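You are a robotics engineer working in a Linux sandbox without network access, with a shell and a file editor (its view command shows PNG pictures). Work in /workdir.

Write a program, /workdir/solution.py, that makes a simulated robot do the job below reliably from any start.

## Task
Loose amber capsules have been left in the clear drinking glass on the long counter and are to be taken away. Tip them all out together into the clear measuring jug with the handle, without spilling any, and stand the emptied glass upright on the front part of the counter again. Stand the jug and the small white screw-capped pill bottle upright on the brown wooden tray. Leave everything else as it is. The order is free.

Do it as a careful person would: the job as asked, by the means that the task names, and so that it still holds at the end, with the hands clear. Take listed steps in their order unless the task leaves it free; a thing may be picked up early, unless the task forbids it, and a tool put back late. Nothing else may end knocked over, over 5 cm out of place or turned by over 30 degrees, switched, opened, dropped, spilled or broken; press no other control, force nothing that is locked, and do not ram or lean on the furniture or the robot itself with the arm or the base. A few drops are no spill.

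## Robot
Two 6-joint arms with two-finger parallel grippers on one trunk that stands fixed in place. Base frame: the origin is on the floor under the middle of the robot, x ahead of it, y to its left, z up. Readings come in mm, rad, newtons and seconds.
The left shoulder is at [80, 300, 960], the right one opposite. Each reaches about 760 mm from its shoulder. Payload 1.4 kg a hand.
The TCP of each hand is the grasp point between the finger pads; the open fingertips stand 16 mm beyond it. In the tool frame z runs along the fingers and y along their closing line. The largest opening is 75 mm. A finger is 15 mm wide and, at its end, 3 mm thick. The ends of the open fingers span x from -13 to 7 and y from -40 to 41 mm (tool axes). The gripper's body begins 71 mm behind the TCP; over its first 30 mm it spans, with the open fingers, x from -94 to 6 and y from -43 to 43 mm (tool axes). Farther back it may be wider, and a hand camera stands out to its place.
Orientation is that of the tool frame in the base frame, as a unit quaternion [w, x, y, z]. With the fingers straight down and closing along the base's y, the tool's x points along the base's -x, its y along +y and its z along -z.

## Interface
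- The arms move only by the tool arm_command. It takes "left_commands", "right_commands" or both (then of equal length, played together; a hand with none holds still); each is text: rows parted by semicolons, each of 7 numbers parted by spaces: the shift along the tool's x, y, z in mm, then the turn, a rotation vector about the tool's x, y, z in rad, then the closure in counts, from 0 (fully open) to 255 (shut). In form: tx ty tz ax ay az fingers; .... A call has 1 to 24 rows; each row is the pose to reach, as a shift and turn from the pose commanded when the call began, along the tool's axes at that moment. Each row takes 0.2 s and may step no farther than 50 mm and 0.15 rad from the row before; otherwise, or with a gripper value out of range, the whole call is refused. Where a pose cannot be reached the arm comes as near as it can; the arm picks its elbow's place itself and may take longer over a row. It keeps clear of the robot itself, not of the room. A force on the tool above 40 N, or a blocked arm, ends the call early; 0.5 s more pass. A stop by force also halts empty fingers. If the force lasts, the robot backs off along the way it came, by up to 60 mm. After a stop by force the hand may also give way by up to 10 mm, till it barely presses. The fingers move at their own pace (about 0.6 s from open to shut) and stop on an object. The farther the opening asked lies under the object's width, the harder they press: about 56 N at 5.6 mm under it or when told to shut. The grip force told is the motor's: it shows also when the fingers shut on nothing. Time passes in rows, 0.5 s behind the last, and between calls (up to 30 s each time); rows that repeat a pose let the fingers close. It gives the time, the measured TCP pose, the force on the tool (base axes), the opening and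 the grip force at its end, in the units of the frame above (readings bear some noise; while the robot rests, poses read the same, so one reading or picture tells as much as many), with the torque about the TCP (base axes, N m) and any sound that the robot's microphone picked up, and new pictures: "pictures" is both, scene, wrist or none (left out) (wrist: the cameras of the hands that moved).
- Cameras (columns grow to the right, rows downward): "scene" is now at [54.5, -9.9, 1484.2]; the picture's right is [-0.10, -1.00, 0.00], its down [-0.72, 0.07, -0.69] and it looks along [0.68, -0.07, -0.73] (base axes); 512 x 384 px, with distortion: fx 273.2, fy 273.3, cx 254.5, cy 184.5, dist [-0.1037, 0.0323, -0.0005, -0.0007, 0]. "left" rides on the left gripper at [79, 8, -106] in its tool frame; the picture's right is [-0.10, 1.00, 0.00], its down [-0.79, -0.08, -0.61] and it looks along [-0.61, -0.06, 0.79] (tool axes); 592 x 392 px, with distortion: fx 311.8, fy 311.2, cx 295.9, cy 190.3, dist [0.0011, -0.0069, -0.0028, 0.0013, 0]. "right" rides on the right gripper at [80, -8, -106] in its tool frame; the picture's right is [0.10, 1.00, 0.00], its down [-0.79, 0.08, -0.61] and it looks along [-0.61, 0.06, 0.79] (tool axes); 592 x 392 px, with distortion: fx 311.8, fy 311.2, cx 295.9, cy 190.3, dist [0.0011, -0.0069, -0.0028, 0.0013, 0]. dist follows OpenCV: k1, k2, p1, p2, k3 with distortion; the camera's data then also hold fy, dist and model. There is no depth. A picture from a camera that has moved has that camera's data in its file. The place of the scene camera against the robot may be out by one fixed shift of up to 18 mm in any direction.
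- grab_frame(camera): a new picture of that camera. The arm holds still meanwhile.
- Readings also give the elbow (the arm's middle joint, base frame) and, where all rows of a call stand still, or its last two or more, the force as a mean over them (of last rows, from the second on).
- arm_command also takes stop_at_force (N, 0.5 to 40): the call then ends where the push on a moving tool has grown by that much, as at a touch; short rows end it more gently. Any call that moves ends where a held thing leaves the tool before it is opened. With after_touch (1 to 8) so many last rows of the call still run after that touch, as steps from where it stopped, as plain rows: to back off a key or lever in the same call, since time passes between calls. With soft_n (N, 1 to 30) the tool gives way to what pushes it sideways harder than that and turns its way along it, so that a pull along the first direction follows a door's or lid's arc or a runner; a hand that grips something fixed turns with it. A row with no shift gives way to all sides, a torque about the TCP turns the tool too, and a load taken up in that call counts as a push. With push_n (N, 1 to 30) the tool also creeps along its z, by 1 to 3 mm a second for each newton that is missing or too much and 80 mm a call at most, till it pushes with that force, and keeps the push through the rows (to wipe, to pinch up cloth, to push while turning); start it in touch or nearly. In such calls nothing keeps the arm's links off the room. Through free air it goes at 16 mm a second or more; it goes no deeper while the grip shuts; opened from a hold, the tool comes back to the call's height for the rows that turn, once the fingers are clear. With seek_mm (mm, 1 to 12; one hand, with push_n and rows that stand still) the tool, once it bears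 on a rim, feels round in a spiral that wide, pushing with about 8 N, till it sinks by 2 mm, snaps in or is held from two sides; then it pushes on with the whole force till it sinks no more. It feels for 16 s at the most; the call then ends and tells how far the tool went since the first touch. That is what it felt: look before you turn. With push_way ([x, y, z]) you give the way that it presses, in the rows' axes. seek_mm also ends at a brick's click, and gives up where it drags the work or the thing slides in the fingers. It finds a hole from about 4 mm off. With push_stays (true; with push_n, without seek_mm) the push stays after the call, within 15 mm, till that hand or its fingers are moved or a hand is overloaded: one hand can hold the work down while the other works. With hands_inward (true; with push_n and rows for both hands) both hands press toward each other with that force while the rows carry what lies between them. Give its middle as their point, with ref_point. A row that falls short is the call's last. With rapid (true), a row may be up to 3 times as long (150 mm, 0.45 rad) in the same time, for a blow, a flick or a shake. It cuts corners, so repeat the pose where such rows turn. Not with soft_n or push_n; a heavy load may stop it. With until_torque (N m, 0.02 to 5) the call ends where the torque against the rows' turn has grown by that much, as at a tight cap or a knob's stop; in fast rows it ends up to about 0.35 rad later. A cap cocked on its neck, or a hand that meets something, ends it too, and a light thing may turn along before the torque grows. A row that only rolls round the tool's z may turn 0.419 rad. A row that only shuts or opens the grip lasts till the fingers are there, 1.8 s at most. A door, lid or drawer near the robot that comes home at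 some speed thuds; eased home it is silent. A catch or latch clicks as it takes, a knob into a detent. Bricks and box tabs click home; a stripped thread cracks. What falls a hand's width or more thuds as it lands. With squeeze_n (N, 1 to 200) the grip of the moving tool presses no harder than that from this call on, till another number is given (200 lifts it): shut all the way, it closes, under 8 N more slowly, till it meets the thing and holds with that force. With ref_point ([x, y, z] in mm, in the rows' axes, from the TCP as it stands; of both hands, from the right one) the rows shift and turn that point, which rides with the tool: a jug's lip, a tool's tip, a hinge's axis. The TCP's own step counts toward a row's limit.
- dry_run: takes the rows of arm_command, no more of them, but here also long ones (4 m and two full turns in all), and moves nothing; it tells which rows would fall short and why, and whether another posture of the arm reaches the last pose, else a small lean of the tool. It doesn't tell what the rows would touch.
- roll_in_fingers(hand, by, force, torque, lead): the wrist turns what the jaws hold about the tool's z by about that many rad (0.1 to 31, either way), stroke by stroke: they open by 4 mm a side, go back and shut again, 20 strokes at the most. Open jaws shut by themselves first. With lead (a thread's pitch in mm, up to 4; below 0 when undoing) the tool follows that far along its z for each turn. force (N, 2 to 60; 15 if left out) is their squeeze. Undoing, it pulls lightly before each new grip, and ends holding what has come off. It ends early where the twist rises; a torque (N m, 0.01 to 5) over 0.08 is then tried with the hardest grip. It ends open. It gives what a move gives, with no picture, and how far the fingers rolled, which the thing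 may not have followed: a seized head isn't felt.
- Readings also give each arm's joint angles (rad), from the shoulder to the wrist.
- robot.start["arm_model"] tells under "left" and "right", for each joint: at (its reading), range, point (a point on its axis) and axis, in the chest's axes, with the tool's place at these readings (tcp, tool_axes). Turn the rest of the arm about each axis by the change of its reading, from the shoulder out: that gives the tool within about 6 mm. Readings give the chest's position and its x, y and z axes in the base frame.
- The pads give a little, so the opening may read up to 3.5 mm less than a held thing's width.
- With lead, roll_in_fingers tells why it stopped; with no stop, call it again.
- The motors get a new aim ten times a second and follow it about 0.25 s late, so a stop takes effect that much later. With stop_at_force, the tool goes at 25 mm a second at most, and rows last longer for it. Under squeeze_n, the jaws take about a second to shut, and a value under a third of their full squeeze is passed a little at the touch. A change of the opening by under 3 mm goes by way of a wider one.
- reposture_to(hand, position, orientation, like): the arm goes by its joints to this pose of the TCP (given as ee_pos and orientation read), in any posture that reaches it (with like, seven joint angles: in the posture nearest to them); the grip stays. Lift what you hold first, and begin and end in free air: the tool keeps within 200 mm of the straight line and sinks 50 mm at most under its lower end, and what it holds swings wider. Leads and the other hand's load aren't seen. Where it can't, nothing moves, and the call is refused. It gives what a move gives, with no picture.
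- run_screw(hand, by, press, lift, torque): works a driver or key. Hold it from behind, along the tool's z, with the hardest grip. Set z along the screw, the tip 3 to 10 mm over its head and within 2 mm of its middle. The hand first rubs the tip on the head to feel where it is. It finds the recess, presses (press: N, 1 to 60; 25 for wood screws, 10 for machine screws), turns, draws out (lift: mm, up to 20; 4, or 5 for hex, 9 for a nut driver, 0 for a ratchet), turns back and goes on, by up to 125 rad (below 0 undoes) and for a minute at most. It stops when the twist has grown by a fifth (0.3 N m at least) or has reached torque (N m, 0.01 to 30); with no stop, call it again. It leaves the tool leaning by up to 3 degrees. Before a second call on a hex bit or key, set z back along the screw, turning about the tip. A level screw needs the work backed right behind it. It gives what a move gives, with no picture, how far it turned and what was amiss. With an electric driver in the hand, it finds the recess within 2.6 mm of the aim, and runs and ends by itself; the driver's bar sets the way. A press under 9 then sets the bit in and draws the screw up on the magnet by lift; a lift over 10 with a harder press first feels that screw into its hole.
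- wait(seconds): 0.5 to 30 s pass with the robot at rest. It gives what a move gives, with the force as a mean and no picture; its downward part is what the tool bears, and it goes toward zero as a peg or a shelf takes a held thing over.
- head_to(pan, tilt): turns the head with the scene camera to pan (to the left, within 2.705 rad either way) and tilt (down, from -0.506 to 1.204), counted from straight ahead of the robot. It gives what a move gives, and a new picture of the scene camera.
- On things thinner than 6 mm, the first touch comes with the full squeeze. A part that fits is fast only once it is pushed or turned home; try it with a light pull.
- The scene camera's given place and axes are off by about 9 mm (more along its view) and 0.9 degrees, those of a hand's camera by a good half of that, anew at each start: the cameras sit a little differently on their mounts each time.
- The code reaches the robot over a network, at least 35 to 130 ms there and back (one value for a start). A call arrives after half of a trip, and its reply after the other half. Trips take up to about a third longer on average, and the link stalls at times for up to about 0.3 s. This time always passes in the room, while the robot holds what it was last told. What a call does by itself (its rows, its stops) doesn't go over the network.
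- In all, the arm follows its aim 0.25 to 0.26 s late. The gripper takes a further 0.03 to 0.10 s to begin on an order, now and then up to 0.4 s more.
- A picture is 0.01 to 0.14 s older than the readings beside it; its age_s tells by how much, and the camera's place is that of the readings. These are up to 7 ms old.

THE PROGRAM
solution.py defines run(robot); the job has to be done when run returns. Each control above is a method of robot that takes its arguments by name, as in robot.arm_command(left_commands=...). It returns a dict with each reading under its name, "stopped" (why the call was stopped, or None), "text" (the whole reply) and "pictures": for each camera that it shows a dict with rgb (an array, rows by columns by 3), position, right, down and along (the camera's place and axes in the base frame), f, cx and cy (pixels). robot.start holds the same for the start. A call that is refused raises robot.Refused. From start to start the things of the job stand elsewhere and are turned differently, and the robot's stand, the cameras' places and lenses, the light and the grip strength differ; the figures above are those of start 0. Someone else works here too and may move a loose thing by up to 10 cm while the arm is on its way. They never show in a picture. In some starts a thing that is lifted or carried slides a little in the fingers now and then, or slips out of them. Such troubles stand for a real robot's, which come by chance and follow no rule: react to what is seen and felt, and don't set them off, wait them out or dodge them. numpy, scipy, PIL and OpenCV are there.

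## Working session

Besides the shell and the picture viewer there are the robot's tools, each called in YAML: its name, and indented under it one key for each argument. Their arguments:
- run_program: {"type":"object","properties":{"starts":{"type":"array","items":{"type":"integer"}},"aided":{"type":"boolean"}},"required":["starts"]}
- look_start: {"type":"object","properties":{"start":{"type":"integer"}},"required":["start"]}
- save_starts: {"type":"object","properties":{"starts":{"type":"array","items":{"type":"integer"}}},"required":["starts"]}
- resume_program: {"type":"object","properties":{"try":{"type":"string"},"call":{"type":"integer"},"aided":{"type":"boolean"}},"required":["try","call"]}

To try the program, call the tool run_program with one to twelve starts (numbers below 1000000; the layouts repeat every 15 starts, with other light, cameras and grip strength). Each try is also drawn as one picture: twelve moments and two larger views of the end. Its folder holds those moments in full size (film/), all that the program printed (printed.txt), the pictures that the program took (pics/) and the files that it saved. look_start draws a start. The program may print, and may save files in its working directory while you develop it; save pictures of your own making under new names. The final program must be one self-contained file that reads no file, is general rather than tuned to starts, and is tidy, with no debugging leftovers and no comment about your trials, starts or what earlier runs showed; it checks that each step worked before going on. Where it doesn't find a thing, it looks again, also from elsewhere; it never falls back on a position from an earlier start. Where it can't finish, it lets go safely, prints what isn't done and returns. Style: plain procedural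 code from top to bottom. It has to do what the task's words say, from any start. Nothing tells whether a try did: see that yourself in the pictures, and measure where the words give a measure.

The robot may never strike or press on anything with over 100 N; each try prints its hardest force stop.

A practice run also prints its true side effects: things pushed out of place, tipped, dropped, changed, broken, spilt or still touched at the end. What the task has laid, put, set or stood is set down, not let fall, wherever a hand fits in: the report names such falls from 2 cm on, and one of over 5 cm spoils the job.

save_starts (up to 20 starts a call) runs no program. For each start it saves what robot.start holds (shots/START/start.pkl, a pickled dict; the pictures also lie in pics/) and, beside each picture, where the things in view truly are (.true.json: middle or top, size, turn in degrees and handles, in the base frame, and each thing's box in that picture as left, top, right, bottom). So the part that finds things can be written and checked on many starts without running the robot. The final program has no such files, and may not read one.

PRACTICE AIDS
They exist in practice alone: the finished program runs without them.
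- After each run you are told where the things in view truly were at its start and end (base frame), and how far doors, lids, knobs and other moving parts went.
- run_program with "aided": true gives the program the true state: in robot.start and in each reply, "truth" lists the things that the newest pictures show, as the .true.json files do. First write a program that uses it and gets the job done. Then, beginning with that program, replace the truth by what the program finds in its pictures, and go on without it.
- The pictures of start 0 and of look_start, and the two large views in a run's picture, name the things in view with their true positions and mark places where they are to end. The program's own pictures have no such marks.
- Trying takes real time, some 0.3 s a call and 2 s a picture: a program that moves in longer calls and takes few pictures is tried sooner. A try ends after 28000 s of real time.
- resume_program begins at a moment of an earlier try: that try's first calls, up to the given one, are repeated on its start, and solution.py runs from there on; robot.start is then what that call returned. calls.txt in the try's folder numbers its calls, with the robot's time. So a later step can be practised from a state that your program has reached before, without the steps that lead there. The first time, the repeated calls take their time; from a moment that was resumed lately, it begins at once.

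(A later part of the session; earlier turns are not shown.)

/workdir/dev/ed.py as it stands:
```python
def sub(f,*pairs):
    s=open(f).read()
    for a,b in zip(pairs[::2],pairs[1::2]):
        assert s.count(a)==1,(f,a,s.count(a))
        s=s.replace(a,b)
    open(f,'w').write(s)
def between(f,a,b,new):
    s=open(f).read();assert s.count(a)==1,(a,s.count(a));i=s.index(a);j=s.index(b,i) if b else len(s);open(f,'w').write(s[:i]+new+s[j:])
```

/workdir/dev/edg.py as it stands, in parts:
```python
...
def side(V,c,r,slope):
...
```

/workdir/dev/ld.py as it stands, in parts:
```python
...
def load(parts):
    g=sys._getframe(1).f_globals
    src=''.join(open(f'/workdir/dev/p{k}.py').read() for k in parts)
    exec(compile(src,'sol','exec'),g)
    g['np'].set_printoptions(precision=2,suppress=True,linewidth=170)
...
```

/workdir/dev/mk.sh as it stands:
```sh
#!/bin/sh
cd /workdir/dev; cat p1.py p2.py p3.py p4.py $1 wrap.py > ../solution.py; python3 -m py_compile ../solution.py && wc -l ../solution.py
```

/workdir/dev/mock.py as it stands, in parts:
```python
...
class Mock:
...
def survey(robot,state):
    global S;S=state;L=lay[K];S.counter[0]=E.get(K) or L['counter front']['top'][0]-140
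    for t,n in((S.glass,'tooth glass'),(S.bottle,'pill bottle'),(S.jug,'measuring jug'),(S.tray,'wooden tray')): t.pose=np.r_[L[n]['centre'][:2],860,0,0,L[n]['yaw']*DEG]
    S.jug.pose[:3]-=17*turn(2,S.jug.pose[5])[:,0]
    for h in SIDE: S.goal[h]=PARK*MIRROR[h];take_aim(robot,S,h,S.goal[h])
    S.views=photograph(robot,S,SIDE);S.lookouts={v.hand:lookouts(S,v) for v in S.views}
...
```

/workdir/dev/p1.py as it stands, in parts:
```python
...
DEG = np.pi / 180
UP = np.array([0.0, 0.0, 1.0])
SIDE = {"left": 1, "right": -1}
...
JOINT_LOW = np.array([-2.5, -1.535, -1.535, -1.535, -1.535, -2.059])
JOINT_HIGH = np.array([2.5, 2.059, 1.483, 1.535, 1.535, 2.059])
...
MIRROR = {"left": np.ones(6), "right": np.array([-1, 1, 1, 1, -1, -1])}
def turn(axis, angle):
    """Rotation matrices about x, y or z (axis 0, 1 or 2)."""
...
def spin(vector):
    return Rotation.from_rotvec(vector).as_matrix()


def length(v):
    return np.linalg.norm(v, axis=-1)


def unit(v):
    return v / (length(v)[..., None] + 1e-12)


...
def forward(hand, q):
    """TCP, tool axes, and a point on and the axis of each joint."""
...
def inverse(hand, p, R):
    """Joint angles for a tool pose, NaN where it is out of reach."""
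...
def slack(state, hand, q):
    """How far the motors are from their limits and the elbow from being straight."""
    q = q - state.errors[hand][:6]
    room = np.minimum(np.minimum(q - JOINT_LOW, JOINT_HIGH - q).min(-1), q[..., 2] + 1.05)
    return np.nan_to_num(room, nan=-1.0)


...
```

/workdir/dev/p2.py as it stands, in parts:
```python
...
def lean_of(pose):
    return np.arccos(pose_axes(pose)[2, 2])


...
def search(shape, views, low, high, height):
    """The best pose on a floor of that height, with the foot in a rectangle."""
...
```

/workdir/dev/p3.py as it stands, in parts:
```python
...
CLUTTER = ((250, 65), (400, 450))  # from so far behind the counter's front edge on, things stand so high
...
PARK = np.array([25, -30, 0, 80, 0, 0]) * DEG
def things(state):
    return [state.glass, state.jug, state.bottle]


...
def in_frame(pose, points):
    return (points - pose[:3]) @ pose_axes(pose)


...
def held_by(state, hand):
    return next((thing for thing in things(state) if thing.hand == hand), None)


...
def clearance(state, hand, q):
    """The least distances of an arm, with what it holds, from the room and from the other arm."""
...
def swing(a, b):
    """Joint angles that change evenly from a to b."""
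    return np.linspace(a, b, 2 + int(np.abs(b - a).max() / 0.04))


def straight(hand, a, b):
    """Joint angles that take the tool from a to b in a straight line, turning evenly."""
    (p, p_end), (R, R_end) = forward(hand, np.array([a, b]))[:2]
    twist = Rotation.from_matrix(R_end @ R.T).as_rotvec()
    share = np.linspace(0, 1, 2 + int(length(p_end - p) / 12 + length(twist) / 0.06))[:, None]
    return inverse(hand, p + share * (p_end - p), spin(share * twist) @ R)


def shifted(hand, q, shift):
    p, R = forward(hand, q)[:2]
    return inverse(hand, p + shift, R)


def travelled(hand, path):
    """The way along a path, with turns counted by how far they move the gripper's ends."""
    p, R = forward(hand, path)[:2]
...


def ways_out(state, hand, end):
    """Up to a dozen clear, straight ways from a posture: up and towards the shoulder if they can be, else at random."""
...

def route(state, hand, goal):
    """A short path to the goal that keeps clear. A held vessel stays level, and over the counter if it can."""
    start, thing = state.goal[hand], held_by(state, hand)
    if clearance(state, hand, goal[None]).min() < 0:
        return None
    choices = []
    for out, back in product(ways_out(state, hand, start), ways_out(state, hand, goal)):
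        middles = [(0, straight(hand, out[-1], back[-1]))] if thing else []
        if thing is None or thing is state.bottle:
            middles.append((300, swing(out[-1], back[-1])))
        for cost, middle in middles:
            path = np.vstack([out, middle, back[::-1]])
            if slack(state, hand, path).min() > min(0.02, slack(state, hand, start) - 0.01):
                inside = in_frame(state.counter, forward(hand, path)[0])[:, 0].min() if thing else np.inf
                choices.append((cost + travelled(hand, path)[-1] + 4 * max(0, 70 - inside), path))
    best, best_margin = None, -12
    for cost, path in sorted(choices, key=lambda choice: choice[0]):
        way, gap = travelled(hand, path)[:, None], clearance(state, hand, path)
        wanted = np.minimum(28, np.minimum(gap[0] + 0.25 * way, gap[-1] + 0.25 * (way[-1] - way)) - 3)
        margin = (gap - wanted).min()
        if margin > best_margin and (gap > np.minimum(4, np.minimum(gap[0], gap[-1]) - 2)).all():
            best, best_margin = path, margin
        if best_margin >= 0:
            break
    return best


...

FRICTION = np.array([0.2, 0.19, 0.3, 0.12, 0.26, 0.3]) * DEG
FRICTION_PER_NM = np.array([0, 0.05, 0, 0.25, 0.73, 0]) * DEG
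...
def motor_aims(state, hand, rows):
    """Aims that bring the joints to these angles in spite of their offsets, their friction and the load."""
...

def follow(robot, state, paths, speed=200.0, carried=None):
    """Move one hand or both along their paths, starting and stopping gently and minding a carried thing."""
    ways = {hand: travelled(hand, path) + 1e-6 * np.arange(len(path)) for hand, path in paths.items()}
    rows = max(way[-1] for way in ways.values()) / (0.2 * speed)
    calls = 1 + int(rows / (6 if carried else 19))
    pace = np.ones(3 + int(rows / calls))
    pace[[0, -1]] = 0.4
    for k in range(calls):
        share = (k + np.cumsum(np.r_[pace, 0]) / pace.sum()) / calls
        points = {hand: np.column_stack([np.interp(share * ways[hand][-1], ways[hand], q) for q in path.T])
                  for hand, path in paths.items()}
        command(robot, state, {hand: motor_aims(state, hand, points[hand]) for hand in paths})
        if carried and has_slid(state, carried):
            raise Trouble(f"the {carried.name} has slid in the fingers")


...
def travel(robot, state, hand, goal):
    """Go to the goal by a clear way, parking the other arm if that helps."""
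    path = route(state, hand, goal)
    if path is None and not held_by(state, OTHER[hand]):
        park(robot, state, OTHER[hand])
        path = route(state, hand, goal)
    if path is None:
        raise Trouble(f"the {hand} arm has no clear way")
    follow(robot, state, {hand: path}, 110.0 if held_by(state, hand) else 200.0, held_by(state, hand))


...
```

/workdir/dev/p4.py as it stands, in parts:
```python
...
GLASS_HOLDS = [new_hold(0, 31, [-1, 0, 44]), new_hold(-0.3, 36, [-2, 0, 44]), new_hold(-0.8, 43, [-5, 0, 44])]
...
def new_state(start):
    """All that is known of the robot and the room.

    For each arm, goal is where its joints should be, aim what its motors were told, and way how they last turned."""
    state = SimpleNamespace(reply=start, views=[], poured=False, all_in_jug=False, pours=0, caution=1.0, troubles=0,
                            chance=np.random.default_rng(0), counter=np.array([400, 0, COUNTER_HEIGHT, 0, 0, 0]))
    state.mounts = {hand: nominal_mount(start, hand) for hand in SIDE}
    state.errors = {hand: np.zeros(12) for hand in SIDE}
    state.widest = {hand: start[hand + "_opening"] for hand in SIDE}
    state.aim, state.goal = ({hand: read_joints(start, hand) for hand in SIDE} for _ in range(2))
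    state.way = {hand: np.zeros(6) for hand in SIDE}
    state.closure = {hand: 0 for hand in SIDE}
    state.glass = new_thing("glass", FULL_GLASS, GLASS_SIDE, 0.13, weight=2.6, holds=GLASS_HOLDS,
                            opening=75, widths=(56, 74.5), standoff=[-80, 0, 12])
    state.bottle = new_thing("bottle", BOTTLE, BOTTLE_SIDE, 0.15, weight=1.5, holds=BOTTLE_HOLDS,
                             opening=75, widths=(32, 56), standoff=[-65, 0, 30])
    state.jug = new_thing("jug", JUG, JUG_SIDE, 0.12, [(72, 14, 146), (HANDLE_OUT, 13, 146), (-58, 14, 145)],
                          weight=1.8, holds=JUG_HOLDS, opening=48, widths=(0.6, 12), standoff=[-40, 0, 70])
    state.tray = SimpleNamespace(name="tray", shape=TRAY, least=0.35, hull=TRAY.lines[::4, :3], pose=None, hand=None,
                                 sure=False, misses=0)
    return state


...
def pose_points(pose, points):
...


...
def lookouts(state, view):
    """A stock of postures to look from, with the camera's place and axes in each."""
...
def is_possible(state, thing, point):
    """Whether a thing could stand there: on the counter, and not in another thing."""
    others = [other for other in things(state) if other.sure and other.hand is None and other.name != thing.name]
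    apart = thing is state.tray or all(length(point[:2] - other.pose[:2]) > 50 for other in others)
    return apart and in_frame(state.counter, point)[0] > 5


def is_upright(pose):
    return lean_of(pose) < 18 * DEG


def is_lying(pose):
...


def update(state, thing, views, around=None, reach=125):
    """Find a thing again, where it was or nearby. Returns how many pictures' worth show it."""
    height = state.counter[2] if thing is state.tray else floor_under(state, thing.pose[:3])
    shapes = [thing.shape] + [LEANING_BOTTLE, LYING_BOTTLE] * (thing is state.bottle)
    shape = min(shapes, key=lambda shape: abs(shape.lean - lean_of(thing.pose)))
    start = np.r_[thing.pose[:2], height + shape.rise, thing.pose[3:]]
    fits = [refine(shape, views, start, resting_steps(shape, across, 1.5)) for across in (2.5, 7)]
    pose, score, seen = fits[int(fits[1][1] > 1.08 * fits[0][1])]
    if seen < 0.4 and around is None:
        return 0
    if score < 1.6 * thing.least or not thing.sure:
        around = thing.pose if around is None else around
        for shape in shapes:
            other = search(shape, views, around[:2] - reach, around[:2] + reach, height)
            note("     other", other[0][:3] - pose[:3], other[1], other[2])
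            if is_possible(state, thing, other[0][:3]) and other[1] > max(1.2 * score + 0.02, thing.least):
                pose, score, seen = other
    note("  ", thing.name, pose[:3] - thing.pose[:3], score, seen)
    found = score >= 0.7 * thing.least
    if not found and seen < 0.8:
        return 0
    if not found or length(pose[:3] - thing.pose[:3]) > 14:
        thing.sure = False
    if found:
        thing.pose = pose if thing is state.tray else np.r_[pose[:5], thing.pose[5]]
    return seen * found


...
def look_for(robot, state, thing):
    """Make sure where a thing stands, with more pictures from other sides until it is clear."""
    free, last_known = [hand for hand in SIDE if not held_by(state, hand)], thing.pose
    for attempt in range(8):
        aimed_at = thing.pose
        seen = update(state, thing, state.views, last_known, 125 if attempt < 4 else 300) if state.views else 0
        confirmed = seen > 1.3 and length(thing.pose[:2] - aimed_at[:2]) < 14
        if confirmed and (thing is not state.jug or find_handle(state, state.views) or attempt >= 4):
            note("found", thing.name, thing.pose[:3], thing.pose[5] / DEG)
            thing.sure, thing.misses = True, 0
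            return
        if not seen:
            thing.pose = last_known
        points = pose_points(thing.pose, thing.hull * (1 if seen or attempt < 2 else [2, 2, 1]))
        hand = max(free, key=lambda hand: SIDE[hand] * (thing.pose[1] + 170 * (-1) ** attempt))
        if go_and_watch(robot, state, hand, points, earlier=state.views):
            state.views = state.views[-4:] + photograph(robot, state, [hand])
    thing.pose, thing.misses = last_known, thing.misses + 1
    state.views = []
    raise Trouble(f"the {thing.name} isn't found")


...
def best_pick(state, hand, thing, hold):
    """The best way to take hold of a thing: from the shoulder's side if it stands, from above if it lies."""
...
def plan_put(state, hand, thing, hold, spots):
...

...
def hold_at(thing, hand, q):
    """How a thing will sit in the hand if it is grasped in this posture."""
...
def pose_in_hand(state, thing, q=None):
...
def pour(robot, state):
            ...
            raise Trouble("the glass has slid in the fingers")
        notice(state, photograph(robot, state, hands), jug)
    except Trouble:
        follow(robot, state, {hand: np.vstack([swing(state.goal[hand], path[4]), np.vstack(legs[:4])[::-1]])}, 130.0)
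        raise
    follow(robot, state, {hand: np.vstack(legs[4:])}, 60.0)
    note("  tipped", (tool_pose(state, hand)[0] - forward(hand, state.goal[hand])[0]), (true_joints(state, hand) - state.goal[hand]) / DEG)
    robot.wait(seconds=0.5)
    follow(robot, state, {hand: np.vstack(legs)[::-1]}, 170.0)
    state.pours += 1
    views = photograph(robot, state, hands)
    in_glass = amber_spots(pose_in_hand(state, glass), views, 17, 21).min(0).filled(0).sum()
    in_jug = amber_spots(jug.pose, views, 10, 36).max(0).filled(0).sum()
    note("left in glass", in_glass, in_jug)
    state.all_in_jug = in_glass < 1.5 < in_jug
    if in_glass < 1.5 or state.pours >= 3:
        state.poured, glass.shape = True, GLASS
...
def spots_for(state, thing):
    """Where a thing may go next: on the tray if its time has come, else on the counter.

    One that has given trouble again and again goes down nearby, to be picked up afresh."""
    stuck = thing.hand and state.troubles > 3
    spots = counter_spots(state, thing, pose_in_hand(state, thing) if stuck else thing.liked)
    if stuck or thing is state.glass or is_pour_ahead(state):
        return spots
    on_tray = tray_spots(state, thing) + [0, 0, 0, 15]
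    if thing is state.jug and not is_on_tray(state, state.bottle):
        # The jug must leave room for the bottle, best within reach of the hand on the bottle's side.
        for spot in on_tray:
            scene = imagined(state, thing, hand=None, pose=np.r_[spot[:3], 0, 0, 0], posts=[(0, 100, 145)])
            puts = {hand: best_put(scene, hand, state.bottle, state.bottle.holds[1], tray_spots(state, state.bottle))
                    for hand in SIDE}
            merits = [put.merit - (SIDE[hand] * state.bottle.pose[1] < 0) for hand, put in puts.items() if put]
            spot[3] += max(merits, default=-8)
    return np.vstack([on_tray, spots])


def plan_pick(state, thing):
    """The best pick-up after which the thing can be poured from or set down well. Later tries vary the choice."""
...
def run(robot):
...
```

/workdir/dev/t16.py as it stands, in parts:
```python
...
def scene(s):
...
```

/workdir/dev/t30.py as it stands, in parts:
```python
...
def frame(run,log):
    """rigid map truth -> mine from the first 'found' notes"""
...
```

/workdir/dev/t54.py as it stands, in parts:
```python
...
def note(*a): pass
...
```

```bash
cd /workdir/dev; python3 - <<'E'
from ed import *
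between('p4.py','        for shape in shapes:\n','    note("  ", thing.name',
'''        for other in [shape] + [other for other in shapes if other is not shape and not thing.sure]:
            fit = search(other, views, around[:2] - reach, around[:2] + reach, height)
            note("     other", other.lean / DEG, fit[0][:3] - pose[:3], fit[1], fit[2])
            better = fit[1] > 1.2 * score + 0.02 if other is shape else belief(*fit) > belief(pose, score, seen)
            if better and fit[1] > thing.least and is_possible(state, thing, fit[0][:3]):
                pose, score, seen = fit
''')
sub('p4.py','''def update(state''','''def belief(pose, score, seen):
    """How much a fit counts: more if much of it is seen, and less if it takes the thing to have fallen."""
    return score * min(seen, 2) ** 0.25 * (1 if is_upright(pose) else 0.92 if is_lying(pose) else 0.84)


def update(state''',
'''on the counter, and not in another thing."""''','''on the counter before the tall clutter, and not in another thing."""''',
'return apart and in_frame(state.counter, point)[0] > 5','return apart and 5 < in_frame(state.counter, point)[0] < CLUTTER[-1][0]',
'BOTTLE_SIDE, 0.15, weight','BOTTLE_SIDE, 0.19, weight',
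'note("found", thing.name, thing.pose[:3], thing.pose[5] / DEG)','note("found", thing.name, thing.pose[:3], thing.pose[5] / DEG, lean_of(thing.pose) / DEG)')
E
cat t47.py; cat mock2.py
```

```text
# lying bottle: planner coverage
from t16 import *
from multiprocessing import Pool
import os;OP=float(os.environ.get('OP',75))
def one(a):
    s,x,y,psi=a
    S=scene(s);S.poured=True;S.bottle.liked=np.array([S.counter[0]+105,0,0])
    S.jug.pose[:3]=pose_points(S.tray.pose,np.array([100*np.sign(-np.sin(S.tray.pose[5])),0,7]))
    c=np.array([S.counter[0]+x,y,886.]);B=S.bottle;B.pose=np.r_[c-48*turn(2,psi*DEG)[:,0],np.pi/2,(psi+90)*DEG,0]
    if length(c[:2]-S.glass.pose[:2])<90: return ' '
    B.opening=OP
    for k in range(3):
        p=plan_pick(S,B)
        if p is None: return '.' if k==0 else '!'
        h=hold_at(B,p.hand,p.q[0]);put=plan_put(S,p.hand,B,h,spots_for(S,B))
        S.goal={h:PARK*MIRROR[h] for h in SIDE}
        if route(S,p.hand,p.q[2]) is None: return 'a'
        S.goal[p.hand]=p.q[3];B.hand,B.hold=p.hand,h
        if route(S,p.hand,put.q[3]) is None: return 'r'
        B.pose=pose_in_hand(S,B,put.q[0]);B.hand=None
        if put.frame[2,2]>.9: return ('T' if put.foot[2]>863 else 'c') if k==0 else str(k+1)
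    return 'x'
if __name__=='__main__':
  for s in map(int,sys.argv[1:]):
    cells=[(x,y) for x in (110,170) for y in (450,330,100,-30)]
    t=time.time()
    with Pool(2) as P: R=P.map(one,[(s,x,y,psi) for x,y in cells for psi in range(0,360,30)],4)
    print('layout',s,scene(s).counter[0],scene(s).glass.pose[:2],time.time()-t)
    for k in range(2): print('  ',cells[4*k][0],' | '.join(''.join(R[12*j:12*j+12]) for j in range(4*k,4*k+4)))
import sys,io,contextlib
args=sys.argv[1:];sys.argv=['x','']
src=open('mock.py').read().split("for k,spec in enumerate")[0];exec(src)
from multiprocessing import Pool
_survey=survey;INFO={}
def survey(robot,state):
    _survey(robot,state);S=state;rng=np.random.default_rng(SEED)
    for _ in range(500):
        t=[S.glass,S.jug,S.bottle,S.glass,S.jug,S.bottle,S.tray][SEED//15%7];old=t.pose.copy()
        t.pose=old+np.r_[rng.uniform(50,100)*turn(2,rng.uniform(0,7) if SEED<1050 else rng.uniform(-.7,.7))[:,0],0,0,rng.normal(0,.2)]
        ok=True
        for a in things(S):
            x=in_frame(S.counter,a.pose[:3])[0];r=a.posts[0][1]
            pts=pose_points(a.pose,a.hull)
            S2=imagined(S,a,hand='left');S2.counter=S.counter+[45*(SEED>=1050),0,0,0,0,0];g=room_gap(S2,pts[None],0.,floor=False)[0]
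            ok&=g>5 and x>r*.8 and floor_under(S,a.pose[:3])<861
        ok&=in_frame(S.counter,S.tray.pose[:3])[0]>55 and (t is not S.tray or in_frame(S.counter,S.tray.pose[:3])[0]<215)
        if ok: break
        t.pose=old
    INFO['m']=f'{t.name} {(t.pose-old)[:2].round()}'
def one(seed):
    global K,SEED;K,SEED=seed%15,seed;m=Mock();out=io.StringIO();t=time.time()
    with contextlib.redirect_stdout(out):
        try: run(m)
        except Exception: traceback.print_exc(file=out)
    L=out.getvalue().splitlines();seq=' '.join(l.split()[1][0]+l.split()[2][0].upper() for l in L if l.startswith('pick'))
    tr=sorted({l[8:] for l in L if l.startswith('TROUBLE')})
    return f"{seed} L{K} {INFO['m']} | {seq} | {tr} | {L[-1]} {time.time()-t:.0f}s"+('\n'+out.getvalue() if len(args)==1 else '')
if __name__=='__main__':
    seeds=range(*map(int,args)) if len(args)>1 else [int(a) for a in args[0].split(',')]
    with Pool(2) as P:
        for r in P.imap(one,seeds): print(r,flush=True)
```

```bash
cd /workdir/dev; cat > mock3.py <<'E'
# carry heights per layout
import sys,io,contextlib
args=sys.argv[1:];sys.argv=['x','']
exec(open('mock.py').read().split("for k,spec in enumerate")[0])
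from multiprocessing import Pool
_follow=follow;REC=[]
def follow(robot,state,paths,speed=200.,carried=None):
    if carried:
        path=paths[carried.hand];P=np.array([pose_in_hand(state,carried,q)[:3] for q in path])
        over=min((length(P[:,:2]-o.pose[:2]).min()-o.posts[0][1]-carried.posts[0][1] for o in things(state) if o.hand is None))
        REC.append('%s%s h%d L%d o%d e%d'%(carried.name[0],carried.hand[0].upper(),P[:,2].max()-860,travelled(carried.hand,path)[-1],over,in_frame(state.counter,P)[:,0].min()))
    _follow(robot,state,paths,speed,carried)
def one(k):
    global K;K=k;m=Mock();out=io.StringIO();t=time.time();REC.clear()
    with contextlib.redirect_stdout(out):
        try: run(m)
        except Exception: traceback.print_exc(file=out)
    L=out.getvalue().splitlines()
    tr=sorted({l[8:] for l in L if l.startswith('TROUBLE')})
    return f"L{K} "+' | '.join(r for r in REC if ' L0 ' not in r and ' L1 ' not in r)+f" {tr} {L[-1]} {time.time()-t:.0f}s"
if __name__=='__main__':
    with Pool(2) as P:
        for r in P.imap(one,[int(a) for a in args] or range(15)): print(r,flush=True)
E
timeout 560 python3 mock3.py
```

```text
L0 gL h247 L600 o-51 e117 | gL h219 L519 o-61 e105 | jR h101 L508 o156 e120 | bR h101 L584 o97 e52 [] All done. 28s
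L1 gL h232 L442 o-50 e68 | gL h232 L387 o-30 e57 | jR h101 L503 o100 e100 | bL h175 L689 o39 e108 [] All done. 30s
L2 gL h207 L292 o-30 e99 | gL h209 L282 o-30 e135 | jR h101 L476 o50 e136 | bL h154 L591 o-25 e124 [] All done. 26s
L3 gL h182 L224 o-30 e129 | gL h182 L230 o-30 e129 | jR h79 L223 o81 e74 | bL h154 L616 o-46 e101 | bR h231 L685 o-45 e71 [] All done. 36s
L4 gL h232 L408 o-30 e77 | gL h232 L400 o-30 e77 | jR h161 L514 o103 e94 | bL h155 L746 o-53 e45 [] All done. 25s
L5 gL h182 L223 o-30 e143 | gL h182 L283 o-30 e105 | jR h101 L496 o112 e66 | bL h154 L756 o-48 e71 [] All done. 24s
L6 gL h246 L421 o-52 e70 | gL h224 L467 o-70 e79 | jR h101 L493 o107 e97 | bL h155 L567 o-52 e105 | bR h94 L329 o72 e99 [] All done. 32s
L7 gL h222 L353 o-56 e133 | gL h232 L414 o-30 e75 | jR h124 L415 o106 e129 | bL h155 L779 o-38 e80 [] All done. 28s
L8 gL h232 L407 o-30 e75 | gL h232 L409 o-30 e75 | jR h101 L532 o118 e150 | bL h155 L776 o-40 e85 [] All done. 28s
L9 gL h182 L275 o-30 e87 | gL h182 L251 o-30 e75 | jR h101 L558 o110 e147 | bL h155 L781 o-10 e60 [] All done. 26s
L10 gL h182 L235 o-30 e147 | gL h182 L275 o-30 e105 | jR h101 L318 o94 e120 | bL h154 L807 o-52 e15 [] All done. 25s
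L11 gL h232 L411 o-55 e69 | gL h232 L419 o-54 e69 | jR h101 L464 o72 e111 | bL h154 L654 o-27 e69 [] All done. 28s
L12 gL h224 L412 o-63 e90 | gL h209 L430 o-46 e80 | jR h161 L591 o133 e59 | bL h155 L630 o-44 e105 | bR h95 L385 o66 e98 [] All done. 31s
L13 gL h225 L453 o-79 e94 | gL h224 L456 o-72 e94 | jR h101 L424 o94 e76 | bL h154 L736 o-23 e67 [] All done. 27s
L14 jL h44 L168 o109 e105 | gL h182 L257 o-30 e120 | gL h182 L256 o-30 e120 | jR h161 L631 o101 e35 | bL h155 L742 o-13 e63 [] All done. 30s
```

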